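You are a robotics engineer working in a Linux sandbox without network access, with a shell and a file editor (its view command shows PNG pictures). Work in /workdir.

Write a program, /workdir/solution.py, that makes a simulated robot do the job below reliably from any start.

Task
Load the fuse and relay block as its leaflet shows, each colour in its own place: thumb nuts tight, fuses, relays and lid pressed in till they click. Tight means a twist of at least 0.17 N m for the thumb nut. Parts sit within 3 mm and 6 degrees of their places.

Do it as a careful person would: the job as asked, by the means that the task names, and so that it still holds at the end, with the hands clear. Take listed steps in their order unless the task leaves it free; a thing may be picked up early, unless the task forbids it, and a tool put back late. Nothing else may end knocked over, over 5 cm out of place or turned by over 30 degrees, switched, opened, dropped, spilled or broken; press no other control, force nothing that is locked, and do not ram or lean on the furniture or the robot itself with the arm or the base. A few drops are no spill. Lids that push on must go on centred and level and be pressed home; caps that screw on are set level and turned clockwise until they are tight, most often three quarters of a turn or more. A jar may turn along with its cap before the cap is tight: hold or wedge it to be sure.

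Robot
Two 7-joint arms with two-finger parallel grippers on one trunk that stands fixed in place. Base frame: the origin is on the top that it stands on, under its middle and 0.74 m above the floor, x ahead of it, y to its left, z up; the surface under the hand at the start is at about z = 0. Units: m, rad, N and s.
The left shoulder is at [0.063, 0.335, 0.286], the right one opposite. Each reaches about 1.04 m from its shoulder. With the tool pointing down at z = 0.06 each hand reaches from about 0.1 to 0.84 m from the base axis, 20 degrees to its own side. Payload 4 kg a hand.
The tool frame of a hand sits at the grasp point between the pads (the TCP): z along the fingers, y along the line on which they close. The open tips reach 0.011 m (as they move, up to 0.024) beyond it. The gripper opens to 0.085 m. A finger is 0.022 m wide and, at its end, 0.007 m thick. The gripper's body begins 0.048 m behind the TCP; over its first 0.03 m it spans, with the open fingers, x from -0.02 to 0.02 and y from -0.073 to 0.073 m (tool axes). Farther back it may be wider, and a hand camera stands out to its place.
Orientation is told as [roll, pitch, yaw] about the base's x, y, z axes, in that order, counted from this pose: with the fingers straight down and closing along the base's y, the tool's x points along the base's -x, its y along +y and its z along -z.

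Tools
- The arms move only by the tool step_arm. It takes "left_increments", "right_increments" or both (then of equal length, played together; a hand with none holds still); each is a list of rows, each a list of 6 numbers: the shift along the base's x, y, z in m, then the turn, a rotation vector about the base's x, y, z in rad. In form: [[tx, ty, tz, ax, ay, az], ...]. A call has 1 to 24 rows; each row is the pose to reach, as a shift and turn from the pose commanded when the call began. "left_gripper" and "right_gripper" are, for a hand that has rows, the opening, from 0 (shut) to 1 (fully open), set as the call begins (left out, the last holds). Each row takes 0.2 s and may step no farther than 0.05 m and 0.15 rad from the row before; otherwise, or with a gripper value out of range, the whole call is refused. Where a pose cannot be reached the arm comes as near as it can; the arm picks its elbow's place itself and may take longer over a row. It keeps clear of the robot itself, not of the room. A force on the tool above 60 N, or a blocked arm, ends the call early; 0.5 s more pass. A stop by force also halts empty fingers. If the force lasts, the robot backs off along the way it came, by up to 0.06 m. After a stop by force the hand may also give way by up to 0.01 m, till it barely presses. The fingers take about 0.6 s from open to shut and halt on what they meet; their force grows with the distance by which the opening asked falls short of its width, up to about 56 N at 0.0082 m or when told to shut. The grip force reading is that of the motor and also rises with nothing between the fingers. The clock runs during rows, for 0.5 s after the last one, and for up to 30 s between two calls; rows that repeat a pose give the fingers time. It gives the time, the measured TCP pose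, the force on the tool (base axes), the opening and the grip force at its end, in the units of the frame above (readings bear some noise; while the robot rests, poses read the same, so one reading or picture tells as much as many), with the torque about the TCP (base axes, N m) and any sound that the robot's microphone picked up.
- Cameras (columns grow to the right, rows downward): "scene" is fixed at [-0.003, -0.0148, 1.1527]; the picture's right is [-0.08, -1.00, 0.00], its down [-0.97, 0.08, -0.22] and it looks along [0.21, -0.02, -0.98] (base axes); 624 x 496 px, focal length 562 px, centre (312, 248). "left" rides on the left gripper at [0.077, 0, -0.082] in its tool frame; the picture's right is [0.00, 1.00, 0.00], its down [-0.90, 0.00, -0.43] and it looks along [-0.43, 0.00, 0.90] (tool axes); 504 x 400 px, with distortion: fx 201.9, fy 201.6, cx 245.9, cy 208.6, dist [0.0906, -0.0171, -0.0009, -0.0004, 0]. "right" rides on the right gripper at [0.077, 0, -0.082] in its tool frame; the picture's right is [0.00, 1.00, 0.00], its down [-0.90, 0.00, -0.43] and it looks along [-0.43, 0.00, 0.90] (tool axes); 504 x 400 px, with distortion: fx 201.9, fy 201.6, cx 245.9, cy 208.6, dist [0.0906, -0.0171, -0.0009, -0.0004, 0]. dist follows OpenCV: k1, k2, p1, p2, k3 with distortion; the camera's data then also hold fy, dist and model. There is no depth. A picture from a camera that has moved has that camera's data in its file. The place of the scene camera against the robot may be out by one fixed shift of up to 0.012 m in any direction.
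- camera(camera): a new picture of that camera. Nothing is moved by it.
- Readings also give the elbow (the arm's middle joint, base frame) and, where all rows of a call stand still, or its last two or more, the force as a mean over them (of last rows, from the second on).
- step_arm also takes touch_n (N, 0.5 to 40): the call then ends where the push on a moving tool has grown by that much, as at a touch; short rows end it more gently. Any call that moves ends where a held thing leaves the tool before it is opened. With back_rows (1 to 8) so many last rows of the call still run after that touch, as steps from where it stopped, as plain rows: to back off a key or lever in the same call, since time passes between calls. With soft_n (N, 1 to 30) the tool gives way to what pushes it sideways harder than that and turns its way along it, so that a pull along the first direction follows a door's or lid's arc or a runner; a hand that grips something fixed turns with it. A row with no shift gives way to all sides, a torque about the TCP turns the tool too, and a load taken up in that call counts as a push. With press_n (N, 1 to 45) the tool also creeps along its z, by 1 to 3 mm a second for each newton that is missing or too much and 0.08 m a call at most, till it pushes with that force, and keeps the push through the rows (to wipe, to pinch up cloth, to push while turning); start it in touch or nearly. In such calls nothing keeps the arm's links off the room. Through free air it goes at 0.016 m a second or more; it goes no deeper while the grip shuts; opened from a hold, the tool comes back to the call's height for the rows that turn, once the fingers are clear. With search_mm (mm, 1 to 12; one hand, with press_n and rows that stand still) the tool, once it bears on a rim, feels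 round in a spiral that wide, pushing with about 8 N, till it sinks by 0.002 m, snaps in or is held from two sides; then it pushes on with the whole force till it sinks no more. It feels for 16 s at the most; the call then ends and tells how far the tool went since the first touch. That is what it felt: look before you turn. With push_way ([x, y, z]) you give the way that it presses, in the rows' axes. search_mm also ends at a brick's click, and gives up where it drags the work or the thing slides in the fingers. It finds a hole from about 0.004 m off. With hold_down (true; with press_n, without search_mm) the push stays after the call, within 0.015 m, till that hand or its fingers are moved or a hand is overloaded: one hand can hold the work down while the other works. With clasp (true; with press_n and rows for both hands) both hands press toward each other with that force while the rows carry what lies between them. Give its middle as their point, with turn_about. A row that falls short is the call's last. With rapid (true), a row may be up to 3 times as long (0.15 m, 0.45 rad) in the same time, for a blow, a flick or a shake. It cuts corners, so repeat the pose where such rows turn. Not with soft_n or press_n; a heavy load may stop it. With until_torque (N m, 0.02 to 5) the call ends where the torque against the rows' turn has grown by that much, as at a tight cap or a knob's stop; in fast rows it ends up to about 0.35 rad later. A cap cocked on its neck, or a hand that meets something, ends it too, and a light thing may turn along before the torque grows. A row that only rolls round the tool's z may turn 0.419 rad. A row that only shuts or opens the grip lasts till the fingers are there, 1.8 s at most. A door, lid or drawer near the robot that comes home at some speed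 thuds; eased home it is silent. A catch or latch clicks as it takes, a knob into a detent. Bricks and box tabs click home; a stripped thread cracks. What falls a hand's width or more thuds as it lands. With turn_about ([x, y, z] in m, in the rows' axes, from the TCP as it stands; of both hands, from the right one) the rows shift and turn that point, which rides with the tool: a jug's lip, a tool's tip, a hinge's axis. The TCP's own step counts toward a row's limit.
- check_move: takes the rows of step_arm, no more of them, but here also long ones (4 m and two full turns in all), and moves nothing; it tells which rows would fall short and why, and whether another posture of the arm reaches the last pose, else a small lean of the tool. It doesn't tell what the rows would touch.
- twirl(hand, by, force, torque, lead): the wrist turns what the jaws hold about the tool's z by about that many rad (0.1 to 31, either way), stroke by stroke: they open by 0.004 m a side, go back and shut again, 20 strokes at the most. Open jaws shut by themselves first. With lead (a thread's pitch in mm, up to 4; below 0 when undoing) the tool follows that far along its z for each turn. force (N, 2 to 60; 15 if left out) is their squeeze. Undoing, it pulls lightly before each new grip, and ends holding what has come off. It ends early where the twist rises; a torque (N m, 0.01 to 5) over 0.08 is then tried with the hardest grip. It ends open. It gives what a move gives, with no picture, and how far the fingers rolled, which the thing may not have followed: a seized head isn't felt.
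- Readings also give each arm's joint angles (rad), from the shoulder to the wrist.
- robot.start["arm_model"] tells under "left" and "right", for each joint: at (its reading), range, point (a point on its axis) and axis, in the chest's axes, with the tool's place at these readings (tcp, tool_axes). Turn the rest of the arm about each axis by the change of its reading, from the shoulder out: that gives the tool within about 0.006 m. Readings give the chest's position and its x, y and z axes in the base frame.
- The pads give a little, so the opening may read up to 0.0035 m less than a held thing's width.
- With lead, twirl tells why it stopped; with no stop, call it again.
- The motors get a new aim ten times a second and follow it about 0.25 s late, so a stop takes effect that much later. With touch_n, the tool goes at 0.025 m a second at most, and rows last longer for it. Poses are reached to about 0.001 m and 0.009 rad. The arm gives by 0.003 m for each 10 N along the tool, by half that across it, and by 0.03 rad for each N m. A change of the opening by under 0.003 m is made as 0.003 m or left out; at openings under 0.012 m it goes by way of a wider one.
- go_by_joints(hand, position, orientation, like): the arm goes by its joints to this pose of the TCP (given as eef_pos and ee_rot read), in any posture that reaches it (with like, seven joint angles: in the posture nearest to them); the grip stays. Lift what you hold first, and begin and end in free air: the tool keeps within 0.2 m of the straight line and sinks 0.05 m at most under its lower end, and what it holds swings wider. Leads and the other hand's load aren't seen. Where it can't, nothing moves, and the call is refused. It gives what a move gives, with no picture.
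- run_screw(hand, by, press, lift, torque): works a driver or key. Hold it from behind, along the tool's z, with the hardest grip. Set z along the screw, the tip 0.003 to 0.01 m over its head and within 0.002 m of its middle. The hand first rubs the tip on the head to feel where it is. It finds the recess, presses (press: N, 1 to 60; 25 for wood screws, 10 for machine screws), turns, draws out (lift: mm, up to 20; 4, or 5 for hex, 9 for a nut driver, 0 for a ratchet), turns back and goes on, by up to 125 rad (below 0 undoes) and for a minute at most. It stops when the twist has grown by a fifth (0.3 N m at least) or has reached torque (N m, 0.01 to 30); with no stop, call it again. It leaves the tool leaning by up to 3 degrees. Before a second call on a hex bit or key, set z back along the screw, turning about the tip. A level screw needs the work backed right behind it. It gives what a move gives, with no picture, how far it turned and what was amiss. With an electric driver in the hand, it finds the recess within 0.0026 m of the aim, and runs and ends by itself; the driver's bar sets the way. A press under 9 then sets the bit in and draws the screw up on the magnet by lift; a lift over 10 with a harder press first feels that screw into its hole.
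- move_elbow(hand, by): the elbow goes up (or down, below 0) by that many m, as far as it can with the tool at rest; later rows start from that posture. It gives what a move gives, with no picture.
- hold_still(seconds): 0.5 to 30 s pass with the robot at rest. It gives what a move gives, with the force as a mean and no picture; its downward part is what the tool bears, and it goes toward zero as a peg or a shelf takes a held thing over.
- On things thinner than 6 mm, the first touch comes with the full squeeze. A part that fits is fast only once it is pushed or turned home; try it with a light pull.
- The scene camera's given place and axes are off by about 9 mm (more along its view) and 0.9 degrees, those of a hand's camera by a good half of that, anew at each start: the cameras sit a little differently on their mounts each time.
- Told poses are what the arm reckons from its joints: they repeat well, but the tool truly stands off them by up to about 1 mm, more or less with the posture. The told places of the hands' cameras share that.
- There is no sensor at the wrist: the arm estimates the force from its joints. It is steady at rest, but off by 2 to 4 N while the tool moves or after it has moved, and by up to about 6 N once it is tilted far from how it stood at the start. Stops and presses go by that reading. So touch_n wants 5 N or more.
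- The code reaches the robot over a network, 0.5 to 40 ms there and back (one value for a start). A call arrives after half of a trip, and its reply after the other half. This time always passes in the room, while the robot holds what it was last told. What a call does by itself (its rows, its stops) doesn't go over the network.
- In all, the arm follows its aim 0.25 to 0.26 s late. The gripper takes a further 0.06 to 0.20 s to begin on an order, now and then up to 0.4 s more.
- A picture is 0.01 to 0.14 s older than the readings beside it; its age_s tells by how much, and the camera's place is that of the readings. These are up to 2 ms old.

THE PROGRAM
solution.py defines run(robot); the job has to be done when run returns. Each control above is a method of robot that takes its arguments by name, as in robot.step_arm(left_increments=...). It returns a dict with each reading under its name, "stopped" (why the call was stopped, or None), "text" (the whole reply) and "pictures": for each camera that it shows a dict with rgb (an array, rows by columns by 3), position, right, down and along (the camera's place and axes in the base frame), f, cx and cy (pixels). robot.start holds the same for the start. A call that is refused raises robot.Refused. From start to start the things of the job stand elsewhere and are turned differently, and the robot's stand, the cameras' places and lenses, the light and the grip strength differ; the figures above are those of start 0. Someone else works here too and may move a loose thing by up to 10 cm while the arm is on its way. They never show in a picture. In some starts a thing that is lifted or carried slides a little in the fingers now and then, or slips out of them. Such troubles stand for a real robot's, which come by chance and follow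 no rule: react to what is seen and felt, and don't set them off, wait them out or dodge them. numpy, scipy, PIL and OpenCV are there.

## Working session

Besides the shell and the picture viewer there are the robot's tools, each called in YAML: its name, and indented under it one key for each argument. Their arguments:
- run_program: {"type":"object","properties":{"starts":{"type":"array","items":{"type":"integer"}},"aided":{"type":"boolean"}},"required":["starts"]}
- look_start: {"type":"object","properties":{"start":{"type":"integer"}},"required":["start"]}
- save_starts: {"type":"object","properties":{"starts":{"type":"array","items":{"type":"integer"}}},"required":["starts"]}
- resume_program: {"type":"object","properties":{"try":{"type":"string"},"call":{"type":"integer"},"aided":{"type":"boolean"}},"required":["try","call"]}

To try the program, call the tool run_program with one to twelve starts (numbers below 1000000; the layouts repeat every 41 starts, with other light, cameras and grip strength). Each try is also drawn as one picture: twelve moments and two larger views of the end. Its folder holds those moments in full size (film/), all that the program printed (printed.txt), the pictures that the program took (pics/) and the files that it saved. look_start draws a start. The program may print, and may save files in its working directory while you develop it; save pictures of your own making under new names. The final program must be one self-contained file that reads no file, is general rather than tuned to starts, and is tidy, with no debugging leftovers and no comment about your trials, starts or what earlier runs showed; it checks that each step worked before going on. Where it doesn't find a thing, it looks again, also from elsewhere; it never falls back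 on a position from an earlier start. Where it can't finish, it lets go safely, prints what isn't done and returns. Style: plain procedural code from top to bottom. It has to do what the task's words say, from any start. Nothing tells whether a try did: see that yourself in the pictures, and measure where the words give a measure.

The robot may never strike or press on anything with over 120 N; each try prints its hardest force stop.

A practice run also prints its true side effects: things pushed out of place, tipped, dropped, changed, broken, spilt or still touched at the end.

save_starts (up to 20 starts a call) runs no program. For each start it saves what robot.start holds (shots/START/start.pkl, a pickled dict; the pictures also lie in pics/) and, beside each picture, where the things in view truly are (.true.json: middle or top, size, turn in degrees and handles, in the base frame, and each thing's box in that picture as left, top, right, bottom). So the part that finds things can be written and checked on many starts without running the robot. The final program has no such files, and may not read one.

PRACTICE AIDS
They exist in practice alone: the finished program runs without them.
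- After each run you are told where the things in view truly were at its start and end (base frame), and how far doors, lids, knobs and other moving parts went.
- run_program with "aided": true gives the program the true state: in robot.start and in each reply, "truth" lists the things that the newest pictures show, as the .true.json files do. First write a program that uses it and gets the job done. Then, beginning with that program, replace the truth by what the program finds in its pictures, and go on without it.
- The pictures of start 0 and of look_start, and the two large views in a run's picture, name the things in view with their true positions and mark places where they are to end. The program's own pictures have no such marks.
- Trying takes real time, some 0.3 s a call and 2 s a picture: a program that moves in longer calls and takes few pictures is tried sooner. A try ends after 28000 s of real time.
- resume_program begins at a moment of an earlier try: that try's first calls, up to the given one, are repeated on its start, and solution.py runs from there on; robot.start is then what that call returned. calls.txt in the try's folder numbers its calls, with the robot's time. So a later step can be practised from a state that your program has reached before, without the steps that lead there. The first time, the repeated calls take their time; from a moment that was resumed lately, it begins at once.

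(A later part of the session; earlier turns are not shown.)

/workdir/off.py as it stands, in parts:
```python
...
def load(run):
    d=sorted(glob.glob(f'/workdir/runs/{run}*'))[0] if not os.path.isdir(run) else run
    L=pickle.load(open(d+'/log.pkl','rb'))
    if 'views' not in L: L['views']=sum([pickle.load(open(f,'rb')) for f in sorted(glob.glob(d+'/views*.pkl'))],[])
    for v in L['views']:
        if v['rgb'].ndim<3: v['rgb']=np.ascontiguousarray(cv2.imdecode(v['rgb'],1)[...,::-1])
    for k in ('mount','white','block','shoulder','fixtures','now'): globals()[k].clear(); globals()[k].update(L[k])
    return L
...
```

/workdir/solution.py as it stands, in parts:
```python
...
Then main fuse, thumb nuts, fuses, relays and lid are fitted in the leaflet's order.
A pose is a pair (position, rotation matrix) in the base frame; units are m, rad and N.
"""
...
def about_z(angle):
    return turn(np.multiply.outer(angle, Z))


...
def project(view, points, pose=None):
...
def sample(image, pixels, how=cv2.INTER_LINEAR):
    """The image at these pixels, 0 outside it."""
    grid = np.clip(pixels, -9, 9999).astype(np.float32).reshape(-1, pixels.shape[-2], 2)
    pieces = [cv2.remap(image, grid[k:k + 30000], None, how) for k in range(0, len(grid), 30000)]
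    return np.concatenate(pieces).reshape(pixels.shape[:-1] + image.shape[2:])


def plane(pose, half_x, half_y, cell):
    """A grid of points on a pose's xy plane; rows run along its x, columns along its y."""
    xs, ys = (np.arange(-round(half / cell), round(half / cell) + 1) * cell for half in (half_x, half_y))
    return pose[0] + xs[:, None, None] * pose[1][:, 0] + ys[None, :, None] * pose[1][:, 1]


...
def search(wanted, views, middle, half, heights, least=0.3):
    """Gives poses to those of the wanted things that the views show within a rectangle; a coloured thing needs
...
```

run_program:
  starts: [1000,1001,1002,1003,1004,1005,1006,1007,1008,1009,1010,1011]
  aided: false

```text
start 1000: the program ran to its end; ended at 1838 s after 849 calls; force stops 0; side effects: none; picture: runs/047_start1000/film.png
truly, at the start (base frame, m): main fuse middle [0.469, 0.279, 0.007], turned 96.0 degrees; maxi fuse middle [0.08, -0.154, 0.005], turned 63.0 degrees; maxi fuse middle [0.213, -0.15, 0.005], turned -170.0 degrees; maxi fuse middle [0.232, -0.056, 0.005], turned -25.0 degrees; maxi fuse middle [0.129, 0.184, 0.005], turned 2.0 degrees; maxi fuse middle [0.64, -0.102, 0.005], turned -64.0 degrees; maxi fuse middle [0.156, 0.029, 0.005], turned -10.0 degrees; maxi fuse middle [0.163, 0.237, 0.005], turned 151.0 degrees; maxi fuse middle [0.112, -0.059, 0.005], turned -176.0 degrees; plug-in relay middle [0.426, 0.015, 0.011], turned 153.0 degrees; plug-in relay middle [0.378, -0.328, 0.011], turned 134.0 degrees; plug-in relay middle [0.478, -0.304, 0.011], turned 71.0 degrees; plug-in relay middle [0.119, -0.226, 0.011], turned -11.0 degrees; plug-in relay middle [0.53, -0.25, 0.011], turned -137.0 degrees; plug-in relay middle [0.471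, 0.167, 0.011], turned 115.0 degrees; thumb nut middle [0.239, 0.497, 0.013], turned 101.0 degrees
truly, at the end (base frame, m): main fuse middle [0.377, 0.212, 0.059], turned 89.0 degrees; maxi fuse middle [0.32, 0.205, 0.041], turned -90.0 degrees; maxi fuse middle [0.274, 0.233, 0.041], turned 90.0 degrees; maxi fuse middle [0.274, 0.205, 0.042], turned -90.0 degrees; maxi fuse middle [0.32, 0.233, 0.041], turned -90.0 degrees; maxi fuse middle [0.32, 0.261, 0.042], turned -90.0 degrees; maxi fuse middle [0.274, 0.177, 0.042], turned -90.0 degrees; maxi fuse middle [0.274, 0.261, 0.042], turned -90.0 degrees; maxi fuse middle [0.32, 0.177, 0.042], turned -90.0 degrees; plug-in relay middle [0.325, 0.07, 0.047], turned -90.0 degrees; plug-in relay middle [0.374, 0.121, 0.046], turned 90.0 degrees; plug-in relay middle [0.325, 0.12, 0.046], turned -90.0 degrees; plug-in relay middle [0.276, 0.12, 0.046], turned -90.0 degrees; plug-in relay middle [0.276, 0.07, 0.046], turned 90.0 degrees; plug-in relay middle [0.374, 0.071, 0.046], turned -90.0 degrees; thumb nut middle [0.377, 0.237, 0.066], turned -20.0 degrees
The block is loaded and its lid is on.

start 1001: the program ran to its end; ended at 1784 s after 801 calls; force stops 0; side effects: none; picture: runs/047_start1001/film.png
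truly, at the start (base frame, m): main fuse middle [0.364, 0.264, 0.007], turned 130.0 degrees; maxi fuse middle [0.101, -0.247, 0.005], turned -145.0 degrees; maxi fuse middle [0.18, 0.071, 0.005], turned 159.0 degrees; maxi fuse middle [0.19, -0.099, 0.005], turned -42.0 degrees; maxi fuse middle [0.445, -0.062, 0.005], turned 0.0 degrees; maxi fuse middle [0.219, -0.005, 0.005], turned 176.0 degrees; maxi fuse middle [0.169, -0.3, 0.005], turned 141.0 degrees; maxi fuse middle [0.327, -0.086, 0.01], turned -86.0 degrees; maxi fuse middle [0.454, 0.006, 0.005], turned -54.0 degrees; plug-in relay middle [0.454, 0.067, 0.011], turned -9.0 degrees; plug-in relay middle [0.617, -0.267, 0.011], turned 41.0 degrees; plug-in relay middle [0.149, -0.029, 0.011], turned 176.0 degrees; plug-in relay middle [0.391, -0.381, 0.011], turned -158.0 degrees; plug-in relay middle [0.375, -0.105, 0.011], turned -66.0 degrees; plug-in relay middle [0.53, -0.21, 0.011], turned -148.0 degrees; thumb nut middle [0.072, 0.239, 0.013], turned -176.0 degrees
truly, at the end (base frame, m): main fuse middle [0.377, 0.112, 0.059], turned -90.0 degrees; maxi fuse middle [0.32, 0.105, 0.042], turned -90.0 degrees; maxi fuse middle [0.32, 0.161, 0.041], turned -90.0 degrees; maxi fuse middle [0.32, 0.077, 0.042], turned -90.0 degrees; maxi fuse middle [0.274, 0.077, 0.042], turned -90.0 degrees; maxi fuse middle [0.274, 0.133, 0.042], turned -90.0 degrees; maxi fuse middle [0.32, 0.133, 0.041], turned -90.0 degrees; maxi fuse middle [0.274, 0.161, 0.042], turned -90.0 degrees; maxi fuse middle [0.274, 0.105, 0.042], turned -90.0 degrees; plug-in relay middle [0.276, 0.02, 0.046], turned -90.0 degrees; plug-in relay middle [0.276, -0.03, 0.046], turned -90.0 degrees; plug-in relay middle [0.374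, -0.03, 0.046], turned -90.0 degrees; plug-in relay middle [0.325, -0.03, 0.046], turned -90.0 degrees; plug-in relay middle [0.374, 0.02, 0.046], turned 90.0 degrees; plug-in relay middle [0.325, 0.02, 0.046], turned -90.0 degrees; thumb nut middle [0.377, 0.086, 0.066], turned 90.0 degrees
The block is loaded and its lid is on.

start 1002: the program ran to its end; ended at 2053 s after 949 calls; force stops 0; side effects: none; picture: runs/047_start1002/film.png
truly, at the start (base frame, m): main fuse middle [0.395, 0.239, 0.007], turned -2.0 degrees; maxi fuse middle [0.306, -0.454, 0.005], turned -19.0 degrees; maxi fuse middle [0.305, -0.132, 0.006], turned -165.0 degrees; maxi fuse middle [0.493, -0.167, 0.005], turned -170.0 degrees; maxi fuse middle [0.463, -0.005, 0.005], turned -28.0 degrees; maxi fuse middle [0.547, -0.35, 0.005], turned 155.0 degrees; maxi fuse middle [0.196, -0.003, 0.005], turned 118.0 degrees; maxi fuse middle [0.441, -0.119, 0.005], turned 95.0 degrees; maxi fuse middle [0.193, -0.387, 0.005], turned -65.0 degrees; plug-in relay middle [0.467, 0.074, 0.011], turned -29.0 degrees; plug-in relay middle [0.463, -0.072, 0.011], turned 62.0 degrees; plug-in relay middle [0.356, -0.135, 0.013], turned -108.0 degrees; plug-in relay middle [0.093, -0.234, 0.011], turned -48.0 degrees; plug-in relay middle [0.616, -0.286, 0.011], turned -161.0 degrees; plug-in relay middle [0.435, -0.173, 0.011], turned -33.0 degrees; thumb nut middle [0.187, 0.376, 0.013], turned -110.0 degrees
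truly, at the end (base frame, m): main fuse middle [0.378, 0.062, 0.059], turned -90.0 degrees; maxi fuse middle [0.32, 0.055, 0.041], turned 90.0 degrees; maxi fuse middle [0.274, 0.083, 0.042], turned -90.0 degrees; maxi fuse middle [0.32, 0.083, 0.042], turned -90.0 degrees; maxi fuse middle [0.32, 0.111, 0.042], turned -90.0 degrees; maxi fuse middle [0.274, 0.027, 0.042], turned -90.0 degrees; maxi fuse middle [0.274, 0.111, 0.042], turned -90.0 degrees; maxi fuse middle [0.274, 0.055, 0.042], turned 90.0 degrees; plug-in relay middle [0.325, -0.08, 0.046], turned -90.0 degrees; plug-in relay middle [0.374, -0.03, 0.046], turned -90.0 degrees; plug-in relay middle [0.325, -0.029, 0.046], turned -90.0 degrees; plug-in relay middle [0.276, -0.03, 0.046], turned -90.0 degrees; plug-in relay middle [0.276, -0.08, 0.046], turned -90.0 degrees; plug-in relay middle [0.374, -0.08, 0.046], turned -90.0 degrees; thumb nut middle [0.377, 0.036, 0.066], turned -66.0 degrees; thumb nut middle [0.377, 0.087, 0.066], turned -85.0 degrees
The block is loaded and its lid is on.

start 1003: the program ran to its end; ended at 2003 s after 925 calls; force stops 0; side effects: none; picture: runs/047_start1003/film.png
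truly, at the start (base frame, m): main fuse middle [0.464, 0.029, 0.007], turned 107.0 degrees; maxi fuse middle [0.463, -0.484, 0.005], turned -69.0 degrees; maxi fuse middle [0.391, -0.204, 0.005], turned 51.0 degrees; maxi fuse middle [0.167, -0.031, 0.005], turned 161.0 degrees; maxi fuse middle [0.439, -0.076, 0.005], turned -138.0 degrees; maxi fuse middle [0.643, -0.358, 0.005], turned 158.0 degrees; maxi fuse middle [0.235, -0.181, 0.005], turned -104.0 degrees; maxi fuse middle [0.173, -0.262, 0.005], turned -27.0 degrees; plug-in relay middle [0.482, -0.136, 0.011], turned -70.0 degrees; plug-in relay middle [0.483, -0.212, 0.011], turned 176.0 degrees; plug-in relay middle [0.176, -0.411, 0.011], turned -40.0 degrees; plug-in relay middle [0.273, -0.517, 0.011], turned 164.0 degrees; plug-in relay middle [0.321, -0.199, 0.014], turned -58.0 degrees; thumb nut middle [0.394, 0.137, 0.013], turned 166.0 degrees; fuse block lid middle [0.392, 0.317, 0.036], turned -167.0 degrees; fuse block leaflet middle [0.619, -0.043, 0.133], turned -90.0 degrees
truly, at the end (base frame, m): main fuse middle [0.377, 0.01, 0.059], turned -90.0 degrees; maxi fuse middle [0.32, 0.005, 0.042], turned 90.0 degrees; maxi fuse middle [0.274, 0.033, 0.042], turned -90.0 degrees; maxi fuse middle [0.32, -0.023, 0.042], turned 90.0 degrees; maxi fuse middle [0.32, 0.033, 0.041], turned 90.0 degrees; maxi fuse middle [0.32, 0.061, 0.042], turned 90.0 degrees; maxi fuse middle [0.274, -0.023, 0.042], turned -90.0 degrees; maxi fuse middle [0.274, 0.005, 0.042], turned -90.0 degrees; plug-in relay middle [0.276, -0.08, 0.046], turned -90.0 degrees; plug-in relay middle [0.276, -0.13, 0.046], turned -90.0 degrees; plug-in relay middle [0.374, -0.13, 0.046], turned -90.0 degrees; plug-in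 relay middle [0.325, -0.13, 0.046], turned -90.0 degrees; plug-in relay middle [0.374, -0.08, 0.046], turned 90.0 degrees; plug-in relay middle [0.325, -0.08, 0.046], turned -90.0 degrees; thumb nut middle [0.377, 0.036, 0.066], turned 36.0 degrees; thumb nut middle [0.377, -0.014, 0.066], turned 144.0 degrees
The block is loaded and its lid is on.

start 1004: the program ran to its end; ended at 1914 s after 884 calls; force stops 2, the hardest at 60 N; side effects: none; picture: runs/047_start1004/film.png
truly, at the start (base frame, m): main fuse middle [0.203, 0.382, 0.007], turned -101.0 degrees; maxi fuse middle [0.374, -0.183, 0.007], turned 0.0 degrees; maxi fuse middle [0.556, -0.105, 0.005], turned 79.0 degrees; maxi fuse middle [0.211, -0.132, 0.005], turned -175.0 degrees; maxi fuse middle [0.478, 0.182, 0.005], turned 141.0 degrees; maxi fuse middle [0.687, -0.117, 0.005], turned -40.0 degrees; maxi fuse middle [0.187, -0.219, 0.005], turned 35.0 degrees; maxi fuse middle [0.131, 0.135, 0.005], turned 11.0 degrees; plug-in relay middle [0.171, 0.004, 0.011], turned 125.0 degrees; plug-in relay middle [0.456, -0.273, 0.011], turned 39.0 degrees; plug-in relay middle [0.41, 0.02, 0.011], turned 21.0 degrees; plug-in relay middle [0.23, -0.287, 0.011], turned -145.0 degrees; plug-in relay middle [0.327, 0.004, 0.015], turned -113.0 degrees; thumb nut middle [0.196, 0.619, 0.013], turned -85.0 degrees; thumb nut middle [0.221, 0.463, 0.013], turned -39.0 degrees; fuse block lid middle [0.373, 0.426, 0.036], turned 82.0 degrees
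truly, at the end (base frame, m): main fuse middle [0.377, 0.211, 0.059], turned 90.0 degrees; maxi fuse middle [0.32, 0.205, 0.042], turned 90.0 degrees; maxi fuse middle [0.274, 0.233, 0.042], turned -90.0 degrees; maxi fuse middle [0.274, 0.205, 0.042], turned -90.0 degrees; maxi fuse middle [0.274, 0.177, 0.042], turned -90.0 degrees; maxi fuse middle [0.32, 0.261, 0.042], turned -90.0 degrees; maxi fuse middle [0.32, 0.233, 0.042], turned -90.0 degrees; maxi fuse middle [0.274, 0.261, 0.041], turned -90.0 degrees; maxi fuse middle [0.32, 0.177, 0.042], turned -90.0 degrees; plug-in relay middle [0.325, 0.07, 0.047], turned -90.0 degrees; plug-in relay middle [0.374, 0.12, 0.046], turned -90.0 degrees; plug-in relay middle [0.374, 0.07, 0.046], turned -90.0 degrees; plug-in relay middle [0.325, 0.12, 0.046], turned -90.0 degrees; thumb nut middle [0.377, 0.236, 0.066], turned 114.0 degrees; thumb nut middle [0.377, 0.186, 0.066], turned -93.0 degrees; fuse block lid middle [0.325, 0.16, 0.072], turned 90.0 degrees
The block is loaded and its lid is on.

start 1005: the program ran to its end; ended at 1896 s after 854 calls; force stops 0; side effects: none; picture: runs/047_start1005/film.png
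truly, at the start (base frame, m): main fuse middle [0.249, 0.41, 0.007], turned -148.0 degrees; maxi fuse middle [0.121, -0.24, 0.005], turned 78.0 degrees; maxi fuse middle [0.121, -0.185, 0.005], turned 10.0 degrees; maxi fuse middle [0.315, -0.378, 0.005], turned -134.0 degrees; maxi fuse middle [0.537, -0.285, 0.005], turned -136.0 degrees; maxi fuse middle [0.45, -0.096, 0.005], turned -92.0 degrees; maxi fuse middle [0.408, -0.396, 0.005], turned 53.0 degrees; maxi fuse middle [0.148, -0.058, 0.005], turned 35.0 degrees; maxi fuse middle [0.435, 0.025, 0.005], turned 106.0 degrees; plug-in relay middle [0.584, -0.209, 0.011], turned -163.0 degrees; plug-in relay middle [0.394, -0.116, 0.011], turned 86.0 degrees; plug-in relay middle [0.48, -0.041, 0.011], turned -119.0 degrees; plug-in relay middle [0.515, -0.376, 0.011], turned 39.0 degrees; plug-in relay middle [0.266, -0.086, 0.011], turned -124.0 degrees; plug-in relay middle [0.196, -0.401, 0.011], turned 56.0 degrees; thumb nut middle [0.174, 0.033, 0.013], turned 33.0 degrees
truly, at the end (base frame, m): main fuse middle [0.377, 0.11, 0.059], turned -90.0 degrees; maxi fuse middle [0.274, 0.161, 0.042], turned -90.0 degrees; maxi fuse middle [0.274, 0.133, 0.041], turned -90.0 degrees; maxi fuse middle [0.32, 0.077, 0.042], turned 90.0 degrees; maxi fuse middle [0.274, 0.077, 0.041], turned 90.0 degrees; maxi fuse middle [0.32, 0.161, 0.041], turned -90.0 degrees; maxi fuse middle [0.32, 0.133, 0.042], turned -90.0 degrees; maxi fuse middle [0.32, 0.105, 0.042], turned -90.0 degrees; maxi fuse middle [0.274, 0.105, 0.042], turned -90.0 degrees; plug-in relay middle [0.276, 0.02, 0.046], turned -90.0 degrees; plug-in relay middle [0.374, 0.021, 0.046], turned -90.0 degrees; plug-in relay middle [0.325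, 0.02, 0.046], turned -90.0 degrees; plug-in relay middle [0.325, -0.03, 0.046], turned -90.0 degrees; plug-in relay middle [0.276, -0.03, 0.046], turned -90.0 degrees; plug-in relay middle [0.374, -0.03, 0.046], turned -90.0 degrees; thumb nut middle [0.377, 0.137, 0.066], turned -69.0 degrees
The block is loaded and its lid is on.

start 1006: the program ran to its end; ended at 2159 s after 1038 calls; force stops 0; side effects: none; picture: runs/047_start1006/film.png
truly, at the start (base frame, m): main fuse middle [0.4, 0.309, 0.007], turned -55.0 degrees; maxi fuse middle [0.104, 0.006, 0.005], turned 56.0 degrees; maxi fuse middle [0.539, -0.321, 0.005], turned 63.0 degrees; maxi fuse middle [0.202, 0.168, 0.005], turned -174.0 degrees; maxi fuse middle [0.283, -0.005, 0.005], turned -114.0 degrees; maxi fuse middle [0.159, 0.102, 0.005], turned -27.0 degrees; maxi fuse middle [0.388, -0.317, 0.005], turned -32.0 degrees; maxi fuse middle [0.124, -0.181, 0.005], turned -77.0 degrees; maxi fuse middle [0.447, 0.024, 0.005], turned -95.0 degrees; plug-in relay middle [0.617, -0.119, 0.011], turned -64.0 degrees; plug-in relay middle [0.468, -0.3, 0.011], turned 10.0 degrees; plug-in relay middle [0.218, 0.092, 0.011], turned -154.0 degrees; plug-in relay middle [0.13, -0.091, 0.011], turned 132.0 degrees; plug-in relay middle [0.463, 0.105, 0.011], turned -70.0 degrees; plug-in relay middle [0.546, -0.094, 0.011], turned 37.0 degrees; thumb nut middle [0.131, 0.466, 0.013], turned -174.0 degrees
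truly, at the end (base frame, m): main fuse middle [0.377, 0.212, 0.059], turned -90.0 degrees; maxi fuse middle [0.32, 0.205, 0.042], turned -90.0 degrees; maxi fuse middle [0.32, 0.261, 0.042], turned -90.0 degrees; maxi fuse middle [0.274, 0.205, 0.042], turned -90.0 degrees; maxi fuse middle [0.32, 0.233, 0.042], turned -90.0 degrees; maxi fuse middle [0.274, 0.233, 0.042], turned -90.0 degrees; maxi fuse middle [0.274, 0.177, 0.042], turned -90.0 degrees; maxi fuse middle [0.274, 0.261, 0.042], turned -90.0 degrees; maxi fuse middle [0.32, 0.177, 0.042], turned -90.0 degrees; plug-in relay middle [0.276, 0.12, 0.046], turned -90.0 degrees; plug-in relay middle [0.374, 0.12, 0.046], turned -90.0 degrees; plug-in relay middle [0.374, 0.07, 0.046], turned -90.0 degrees; plug-in relay middle [0.325, 0.07, 0.046], turned -90.0 degrees; plug-in relay middle [0.276, 0.07, 0.046], turned -90.0 degrees; plug-in relay middle [0.325, 0.12, 0.046], turned -90.0 degrees; thumb nut middle [0.377, 0.186, 0.066], turned -75.0 degrees
The block is loaded and its lid is on.

start 1007: the program ran to its end; ended at 1841 s after 846 calls; force stops 0; side effects: none; picture: runs/047_start1007/film.png
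truly, at the start (base frame, m): main fuse middle [0.166, 0.315, 0.007], turned -137.0 degrees; maxi fuse middle [0.132, -0.244, 0.005], turned 109.0 degrees; maxi fuse middle [0.194, -0.188, 0.005], turned -152.0 degrees; maxi fuse middle [0.563, -0.313, 0.005], turned -18.0 degrees; maxi fuse middle [0.453, -0.383, 0.005], turned 76.0 degrees; maxi fuse middle [0.349, -0.405, 0.005], turned 122.0 degrees; maxi fuse middle [0.404, -0.107, 0.005], turned -169.0 degrees; maxi fuse middle [0.483, 0.074, 0.005], turned -166.0 degrees; maxi fuse middle [0.122, -0.014, 0.005], turned 128.0 degrees; plug-in relay middle [0.467, 0.003, 0.011], turned -147.0 degrees; plug-in relay middle [0.475, -0.11, 0.011], turned 129.0 degrees; plug-in relay middle [0.153, -0.119, 0.011], turned -32.0 degrees; plug-in relay middle [0.322, -0.107, 0.011], turned -15.0 degrees; plug-in relay middle [0.601, -0.202, 0.011], turned 87.0 degrees; plug-in relay middle [0.542, -0.222, 0.011], turned 40.0 degrees; thumb nut middle [0.212, 0.187, 0.013], turned -103.0 degrees
truly, at the end (base frame, m): main fuse middle [0.377, 0.112, 0.059], turned 90.0 degrees; maxi fuse middle [0.32, 0.105, 0.042], turned -90.0 degrees; maxi fuse middle [0.274, 0.133, 0.041], turned -90.0 degrees; maxi fuse middle [0.274, 0.105, 0.042], turned -90.0 degrees; maxi fuse middle [0.274, 0.077, 0.042], turned 90.0 degrees; maxi fuse middle [0.32, 0.161, 0.042], turned -90.0 degrees; maxi fuse middle [0.32, 0.133, 0.042], turned -90.0 degrees; maxi fuse middle [0.274, 0.161, 0.042], turned -90.0 degrees; maxi fuse middle [0.32, 0.077, 0.041], turned 90.0 degrees; plug-in relay middle [0.276, 0.02, 0.046], turned -90.0 degrees; plug-in relay middle [0.374, 0.02, 0.046], turned -90.0 degrees; plug-in relay middle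 [0.374, -0.03, 0.046], turned -90.0 degrees; plug-in relay middle [0.325, -0.03, 0.046], turned -90.0 degrees; plug-in relay middle [0.276, -0.03, 0.046], turned -90.0 degrees; plug-in relay middle [0.325, 0.02, 0.046], turned -90.0 degrees; thumb nut middle [0.377, 0.136, 0.067], turned -158.0 degrees
The block is loaded and its lid is on.

start 1008: the program ran to its end; ended at 2077 s after 946 calls; force stops 0; side effects: none; picture: runs/047_start1008/film.png
truly, at the start (base frame, m): main fuse middle [0.189, 0.203, 0.007], turned -52.0 degrees; maxi fuse middle [0.127, -0.258, 0.005], turned 139.0 degrees; maxi fuse middle [0.133, -0.049, 0.005], turned -43.0 degrees; maxi fuse middle [0.61, -0.096, 0.005], turned -26.0 degrees; maxi fuse middle [0.472, 0.153, 0.005], turned -134.0 degrees; maxi fuse middle [0.14, 0.129, 0.005], turned 129.0 degrees; maxi fuse middle [0.066, -0.135, 0.005], turned 149.0 degrees; maxi fuse middle [0.215, -0.03, 0.005], turned 158.0 degrees; maxi fuse middle [0.56, -0.229, 0.005], turned -68.0 degrees; plug-in relay middle [0.143, -0.112, 0.011], turned -101.0 degrees; plug-in relay middle [0.155, 0.018, 0.011], turned -100.0 degrees; plug-in relay middle [0.237, 0.023, 0.011], turned -84.0 degrees; plug-in relay middle [0.544, -0.093, 0.011], turned -179.0 degrees; plug-in relay middle [0.427, 0.004, 0.011], turned 82.0 degrees; plug-in relay middle [0.466, 0.234, 0.011], turned -51.0 degrees; thumb nut middle [0.409, 0.326, 0.013], turned 147.0 degrees
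truly, at the end (base frame, m): main fuse middle [0.378, 0.211, 0.059], turned 90.0 degrees; maxi fuse middle [0.32, 0.205, 0.042], turned -90.0 degrees; maxi fuse middle [0.32, 0.261, 0.042], turned -90.0 degrees; maxi fuse middle [0.32, 0.177, 0.042], turned -90.0 degrees; maxi fuse middle [0.274, 0.177, 0.042], turned -90.0 degrees; maxi fuse middle [0.274, 0.233, 0.042], turned -90.0 degrees; maxi fuse middle [0.32, 0.233, 0.041], turned -90.0 degrees; maxi fuse middle [0.274, 0.261, 0.042], turned -90.0 degrees; maxi fuse middle [0.274, 0.205, 0.041], turned -90.0 degrees; plug-in relay middle [0.325, 0.07, 0.046], turned -90.0 degrees; plug-in relay middle [0.276, 0.07, 0.046], turned -90.0 degrees; plug-in relay middle [0.325, 0.121, 0.046], turned -90.0 degrees; plug-in relay middle [0.276, 0.12, 0.046], turned -90.0 degrees; plug-in relay middle [0.374, 0.12, 0.046], turned -90.0 degrees; plug-in relay middle [0.374, 0.07, 0.046], turned 90.0 degrees; thumb nut middle [0.377, 0.237, 0.066], turned 165.0 degrees
The block is loaded and its lid is on.

start 1009: the program ran to its end; ended at 1971 s after 880 calls; force stops 0; side effects: none; picture: runs/047_start1009/film.png
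truly, at the start (base frame, m): main fuse middle [0.128, 0.05, 0.007], turned 6.0 degrees; maxi fuse middle [0.256, -0.29, 0.005], turned -33.0 degrees; maxi fuse middle [0.402, -0.303, 0.005], turned -7.0 degrees; maxi fuse middle [0.432, -0.248, 0.005], turned 159.0 degrees; maxi fuse middle [0.11, -0.177, 0.005], turned 125.0 degrees; maxi fuse middle [0.493, -0.251, 0.005], turned -2.0 degrees; maxi fuse middle [0.17, -0.444, 0.005], turned 68.0 degrees; maxi fuse middle [0.265, -0.602, 0.005], turned 65.0 degrees; maxi fuse middle [0.566, -0.447, 0.005], turned -126.0 degrees; plug-in relay middle [0.458, -0.014, 0.011], turned 59.0 degrees; plug-in relay middle [0.514, -0.587, 0.011], turned 160.0 degrees; plug-in relay middle [0.114, -0.507, 0.011], turned -5.0 degrees; plug-in relay middle [0.653, -0.452, 0.011], turned -32.0 degrees; plug-in relay middle [0.096, -0.249, 0.011], turned 63.0 degrees; plug-in relay middle [0.192, -0.299, 0.011], turned 56.0 degrees; thumb nut middle [0.178, -0.027, 0.013], turned -20.0 degrees
truly, at the end (base frame, m): main fuse middle [0.378, -0.088, 0.059], turned 90.0 degrees; maxi fuse middle [0.274, -0.039, 0.042], turned 90.0 degrees; maxi fuse middle [0.274, -0.067, 0.042], turned 90.0 degrees; maxi fuse middle [0.274, -0.095, 0.042], turned 90.0 degrees; maxi fuse middle [0.274, -0.123, 0.042], turned 90.0 degrees; maxi fuse middle [0.321, -0.039, 0.041], turned 90.0 degrees; maxi fuse middle [0.32, -0.067, 0.042], turned 90.0 degrees; maxi fuse middle [0.32, -0.095, 0.042], turned 90.0 degrees; maxi fuse middle [0.32, -0.123, 0.042], turned 90.0 degrees; plug-in relay middle [0.276, -0.18, 0.046], turned -90.0 degrees; plug-in relay middle [0.276, -0.23, 0.046], turned -90.0 degrees; plug-in relay middle [0.374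, -0.23, 0.046], turned -90.0 degrees; plug-in relay middle [0.325, -0.23, 0.046], turned -90.0 degrees; plug-in relay middle [0.374, -0.18, 0.047], turned -90.0 degrees; plug-in relay middle [0.325, -0.18, 0.046], turned -90.0 degrees; thumb nut middle [0.377, -0.063, 0.066], turned 31.0 degrees
The block is loaded and its lid is on.

start 1010: the program ran to its end; ended at 1994 s after 933 calls; force stops 0; side effects: none; picture: runs/047_start1010/film.png
truly, at the start (base frame, m): main fuse middle [0.209, 0.403, 0.007], turned 96.0 degrees; maxi fuse middle [0.606, -0.236, 0.005], turned 11.0 degrees; maxi fuse middle [0.552, -0.093, 0.005], turned 53.0 degrees; maxi fuse middle [0.164, 0.152, 0.005], turned 109.0 degrees; maxi fuse middle [0.492, 0.078, 0.005], turned -139.0 degrees; maxi fuse middle [0.16, 0.068, 0.005], turned 168.0 degrees; maxi fuse middle [0.223, 0.05, 0.005], turned -96.0 degrees; maxi fuse middle [0.086, -0.16, 0.005], turned 59.0 degrees; maxi fuse middle [0.215, -0.328, 0.005], turned -52.0 degrees; plug-in relay middle [0.452, 0.251, 0.011], turned 44.0 degrees; plug-in relay middle [0.382, -0.285, 0.011], turned -57.0 degrees; plug-in relay middle [0.629, -0.15, 0.011], turned -165.0 degrees; plug-in relay middle [0.144, -0.053, 0.011], turned -134.0 degrees; plug-in relay middle [0.223, -0.011, 0.011], turned -161.0 degrees; plug-in relay middle [0.431, 0.144, 0.011], turned 70.0 degrees; thumb nut middle [0.267, 0.348, 0.013], turned 13.0 degrees
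truly, at the end (base frame, m): main fuse middle [0.377, 0.211, 0.059], turned 89.0 degrees; maxi fuse middle [0.32, 0.205, 0.042], turned -90.0 degrees; maxi fuse middle [0.274, 0.233, 0.042], turned -90.0 degrees; maxi fuse middle [0.32, 0.177, 0.042], turned -90.0 degrees; maxi fuse middle [0.32, 0.233, 0.042], turned -90.0 degrees; maxi fuse middle [0.32, 0.261, 0.041], turned -90.0 degrees; maxi fuse middle [0.274, 0.177, 0.041], turned -90.0 degrees; maxi fuse middle [0.274, 0.261, 0.042], turned -90.0 degrees; maxi fuse middle [0.274, 0.205, 0.042], turned -90.0 degrees; plug-in relay middle [0.325, 0.07, 0.046], turned -90.0 degrees; plug-in relay middle [0.276, 0.07, 0.046], turned -90.0 degrees; plug-in relay middle [0.374, 0.07, 0.047], turned -90.0 degrees; plug-in relay middle [0.276, 0.12, 0.046], turned -90.0 degrees; plug-in relay middle [0.374, 0.12, 0.046], turned -90.0 degrees; plug-in relay middle [0.325, 0.12, 0.046], turned -90.0 degrees; thumb nut middle [0.377, 0.186, 0.066], turned -142.0 degrees
The block is loaded and its lid is on.

start 1011: the program ran to its end; ended at 1853 s after 841 calls; force stops 0; side effects: none; picture: runs/047_start1011/film.png
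truly, at the start (base frame, m): main fuse middle [0.183, 0.387, 0.007], turned 53.0 degrees; maxi fuse middle [0.23, -0.445, 0.005], turned -59.0 degrees; maxi fuse middle [0.519, -0.507, 0.005], turned 71.0 degrees; maxi fuse middle [0.179, 0.036, 0.005], turned -76.0 degrees; maxi fuse middle [0.164, -0.452, 0.005], turned 80.0 degrees; maxi fuse middle [0.421, -0.511, 0.005], turned -27.0 degrees; maxi fuse middle [0.551, -0.405, 0.005], turned 7.0 degrees; maxi fuse middle [0.12, -0.217, 0.005], turned -42.0 degrees; plug-in relay middle [0.612, -0.299, 0.011], turned -32.0 degrees; plug-in relay middle [0.216, -0.098, 0.011], turned 47.0 degrees; plug-in relay middle [0.183, -0.193, 0.011], turned 168.0 degrees; plug-in relay middle [0.152, -0.126, 0.011], turned 91.0 degrees; plug-in relay middle [0.352, -0.512, 0.011], turned 60.0 degrees; plug-in relay middle [0.462, -0.17, 0.011], turned -82.0 degrees; thumb nut middle [0.242, 0.263, 0.013], turned -9.0 degrees; thumb nut middle [0.282, 0.384, 0.013], turned -158.0 degrees
truly, at the end (base frame, m): main fuse middle [0.377, 0.012, 0.059], turned 89.0 degrees; maxi fuse middle [0.32, 0.005, 0.041], turned 90.0 degrees; maxi fuse middle [0.32, 0.061, 0.042], turned 90.0 degrees; maxi fuse middle [0.32, -0.023, 0.042], turned 90.0 degrees; maxi fuse middle [0.274, -0.023, 0.041], turned 90.0 degrees; maxi fuse middle [0.274, 0.033, 0.042], turned -90.0 degrees; maxi fuse middle [0.32, 0.033, 0.041], turned 90.0 degrees; maxi fuse middle [0.274, 0.061, 0.042], turned -90.0 degrees; maxi fuse middle [0.274, 0.005, 0.041], turned -90.0 degrees; plug-in relay middle [0.325, -0.129, 0.046], turned -90.0 degrees; plug-in relay middle [0.276, -0.13, 0.047], turned -90.0 degrees; plug-in relay middle [0.374, -0.13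, 0.046], turned 90.0 degrees; plug-in relay middle [0.276, -0.08, 0.046], turned -90.0 degrees; plug-in relay middle [0.374, -0.08, 0.046], turned -90.0 degrees; plug-in relay middle [0.325, -0.08, 0.046], turned -90.0 degrees; thumb nut middle [0.377, 0.037, 0.066], turned 147.0 degrees
The block is loaded and its lid is on.
```

View /workdir/runs/047_start1004/film.png

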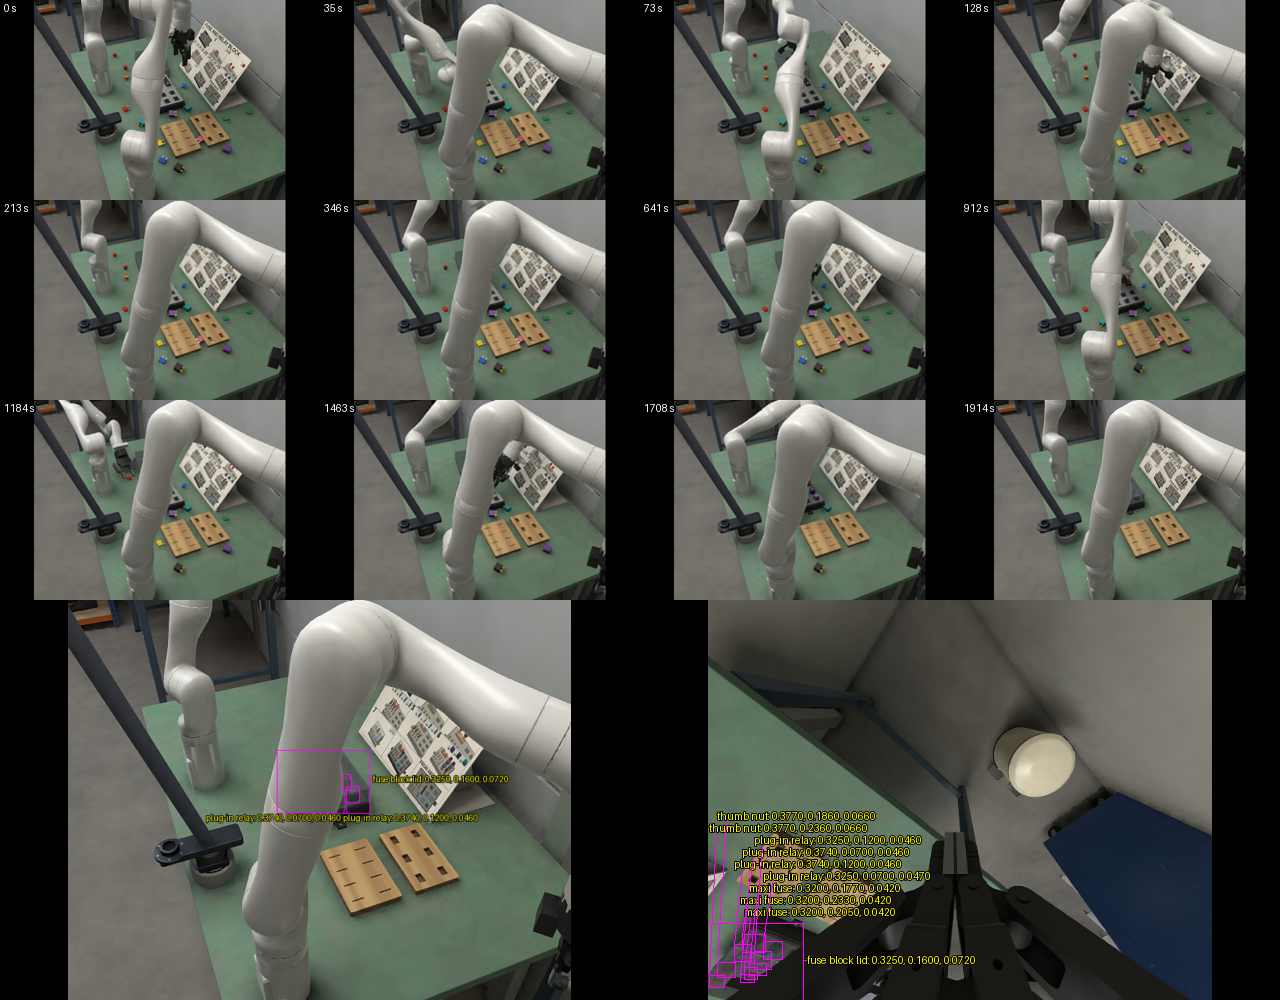

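```bash
cd /workdir; cd runs/047_start1004; ls; ls film; ls pics | wc -l; ls pics | tail -8; head -c 1500 calls.txt; echo; grep -n "twirl" calls.txt | cut -c1-300; tail -12 calls.txt | cut -c1-260
```

```text
calls.txt
film
film.png
pics
printed.txt
solution.py
00_0s.png
01_35s.png
02_73s.png
03_128s.png
04_213s.png
05_346s.png
06_641s.png
07_912s.png
08_1184s.png
09_1463s.png
10_1708s.png
11_1914s.png
212
879_right.json
879_right.png
891_right.json
891_right.png
894_right.json
894_right.png
922_left.json
922_left.png
1 0.1 s check_move
2 4.1 s step_arm
3 4.1 s check_move
4 9.3 s step_arm
5 12.0 s step_arm
6 13.0 s step_arm
7 16.9 s go_by_joints
8 16.9 s check_move
9 17.6 s step_arm
10 17.7 s camera
11 18.8 s check_move
12 22.9 s step_arm
13 22.9 s camera
14 24.2 s check_move
15 27.1 s step_arm
16 27.1 s camera
17 28.5 s check_move
18 31.1 s step_arm
19 31.1 s camera
20 32.5 s check_move
21 35.1 s step_arm
22 35.1 s camera
23 36.5 s check_move
24 39.1 s step_arm
25 39.1 s camera
26 40.6 s check_move
27 44.0 s step_arm
28 44.0 s camera
29 45.5 s check_move
30 47.6 s step_arm
31 47.7 s camera
32 49.3 s check_move
33 52.9 s step_arm
34 52.9 s camera
35 54.6 s check_move
36 59.5 s step_arm
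37 62.0 s step_arm
38 62.1 s check_move
39 66.6 s step_arm
40 68.5 s step_arm
41 68.6 s camera
42 70.2 s check_move
43 72.8 s step_arm
44 72.8 s camera
45 74.5 s check_move
46 77.6 s step_arm
47 77.7 s camera
48 79.3 s check_move
49 81.6 s step_arm
50 81.7 s camera
51 83.3 s check_move
52 86.5 s step_arm
53 86.5 s camera
54 88.2 s check_move
55 91.1 s step_arm
56 91.2 s camera
57 92.7 s check_move
58 95.3 s step_arm
59 95.3 s camera
60 96.9 s check_move
61 99.9 s step_arm
62 99.9 s camera
63 101.6 s check_move
64 107.1 s step_arm
65 108.3 s check_move
66 113.7 s step_arm
67 115.0 s step_arm
68 115.1 s camera
69 115.1 s check_move
70 120.5 s step_arm
71 123.2 s step_arm
72 123.2 s camera
73 123.3 s check_move
74 128.2 s step_arm
75 131.0 s step_arm
76 131.0 s camera
77 131.1 s check_move
78 134.6 s step_arm
7
171:171 346.3 s twirl
173:173 404.5 s twirl
175:175 461.6 s twirl
177:177 477.2 s twirl
179:179 489.1 s twirl
211:211 582.1 s twirl
213:213 640.9 s twirl
215:215 699.1 s twirl
217:217 714.7 s twirl
219:219 726.5 s twirl
873 1877.7 s step_arm
874 1881.4 s step_arm
875 1883.6 s step_arm
876 1901.4 s step_arm
877 1903.9 s step_arm
878 1906.5 s step_arm
879 1907.2 s step_arm
880 1907.9 s step_arm
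881 1909.3 s step_arm
882 1910.4 s step_arm
883 1910.5 s check_move
884 1914.0 s step_arm
```

```bash
cd /workdir && cat runs/047_start1004/pics/922_left.json | head -c 900; echo; cat > chk.py <<'E'
import sys,glob,json,re,numpy as np,cv2
import solution as S
# block centre from argument list: run:cy
def view(f):
    j=json.load(open(f)); im=cv2.imread(f[:-5]+'.png')[...,::-1].copy()
    c=j.get('camera',j) if isinstance(j.get('camera',None),dict) else j
    return j,im
tiles=[]
for a in sys.argv[2:]:
    d,cy=a.split(':'); cy=float(cy)
    fs=sorted(glob.glob('runs/%s/pics/*_left.json'%d)+glob.glob('runs/%s/pics/*_right.json'%d),key=lambda f:int(re.search(r'/(\d+)_',f[f.index('pics'):]).group(1)))
    pts=S.plane((np.array([.325,cy,.06]),S.about_z(np.pi)),.095,.135,.00085)
    out=None; seen=np.zeros(pts.shape[:2],bool); used=[]
    c=[]
    for k,f in enumerate(fs[::-1][:40]):
        j,im=view(f)
        v=dict(name='x',told=(np.array(j['position']),np.array([j['right'],j['down'],j['along']]).T),focal=np.array([j['f'],j.get('fy',j['f'])]),centre=np.array([j['cx'],j['cy']]),dist=np.array(j['dist']))
        px=S.project(v,pts); z=(pts-v['told'][0])@v['told'][1][:,2]
        ok=(z>.02)&(px[...,0]>0)&(px[...,0]<503)&(px[...,1]>0)&(px[...,1]<300)
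        t=v['told'][0]-np.array([.325,cy,.06]); q=ok.mean()**2*t[2]/np.linalg.norm(t)**2
        c.append((q*0.93**k,k,f,S.sample(im,px)*(z>.02)[...,None]))
    c.sort(key=lambda e:-e[0]); q,k,f,o=c[0]
    o=np.clip(o*1.5,0,255).astype(np.uint8).copy(); cv2.putText(o,'%s  -%d'%(d[-4:],k),(4,14),0,.5,(255,255,0),1); tiles.append(o)
while len(tiles)%4: tiles.append(tiles[0]*0)
cv2.imwrite(sys.argv[1],np.vstack([np.hstack(tiles[i:i+4]) for i in range(0,len(tiles),4)])[...,::-1])
E
python3 chk.py v/chk047.png 047_start1000:.16 047_start1001:.06 047_start1002:.01 047_start1003:-.04 047_start1004:.16 047_start1005:.06 047_start1006:.16 047_start1007:.06 047_start1008:.16 047_start1009:-.14 047_start1010:.16 047_start1011:-.04
```

```text
{"position": [0.4483, 0.4173, 0.2016], "right": [-0.1264, -0.992, 0.0022], "down": [-0.8952, 0.1151, 0.4305], "along": [-0.4273, 0.0524, -0.9026], "f": 201.9, "cx": 245.9, "cy": 208.6, "fy": 201.6, "dist": [0.0906, -0.0171, -0.0009, -0.0004, 0], "model": "radial", "age_s": 0.042}
```

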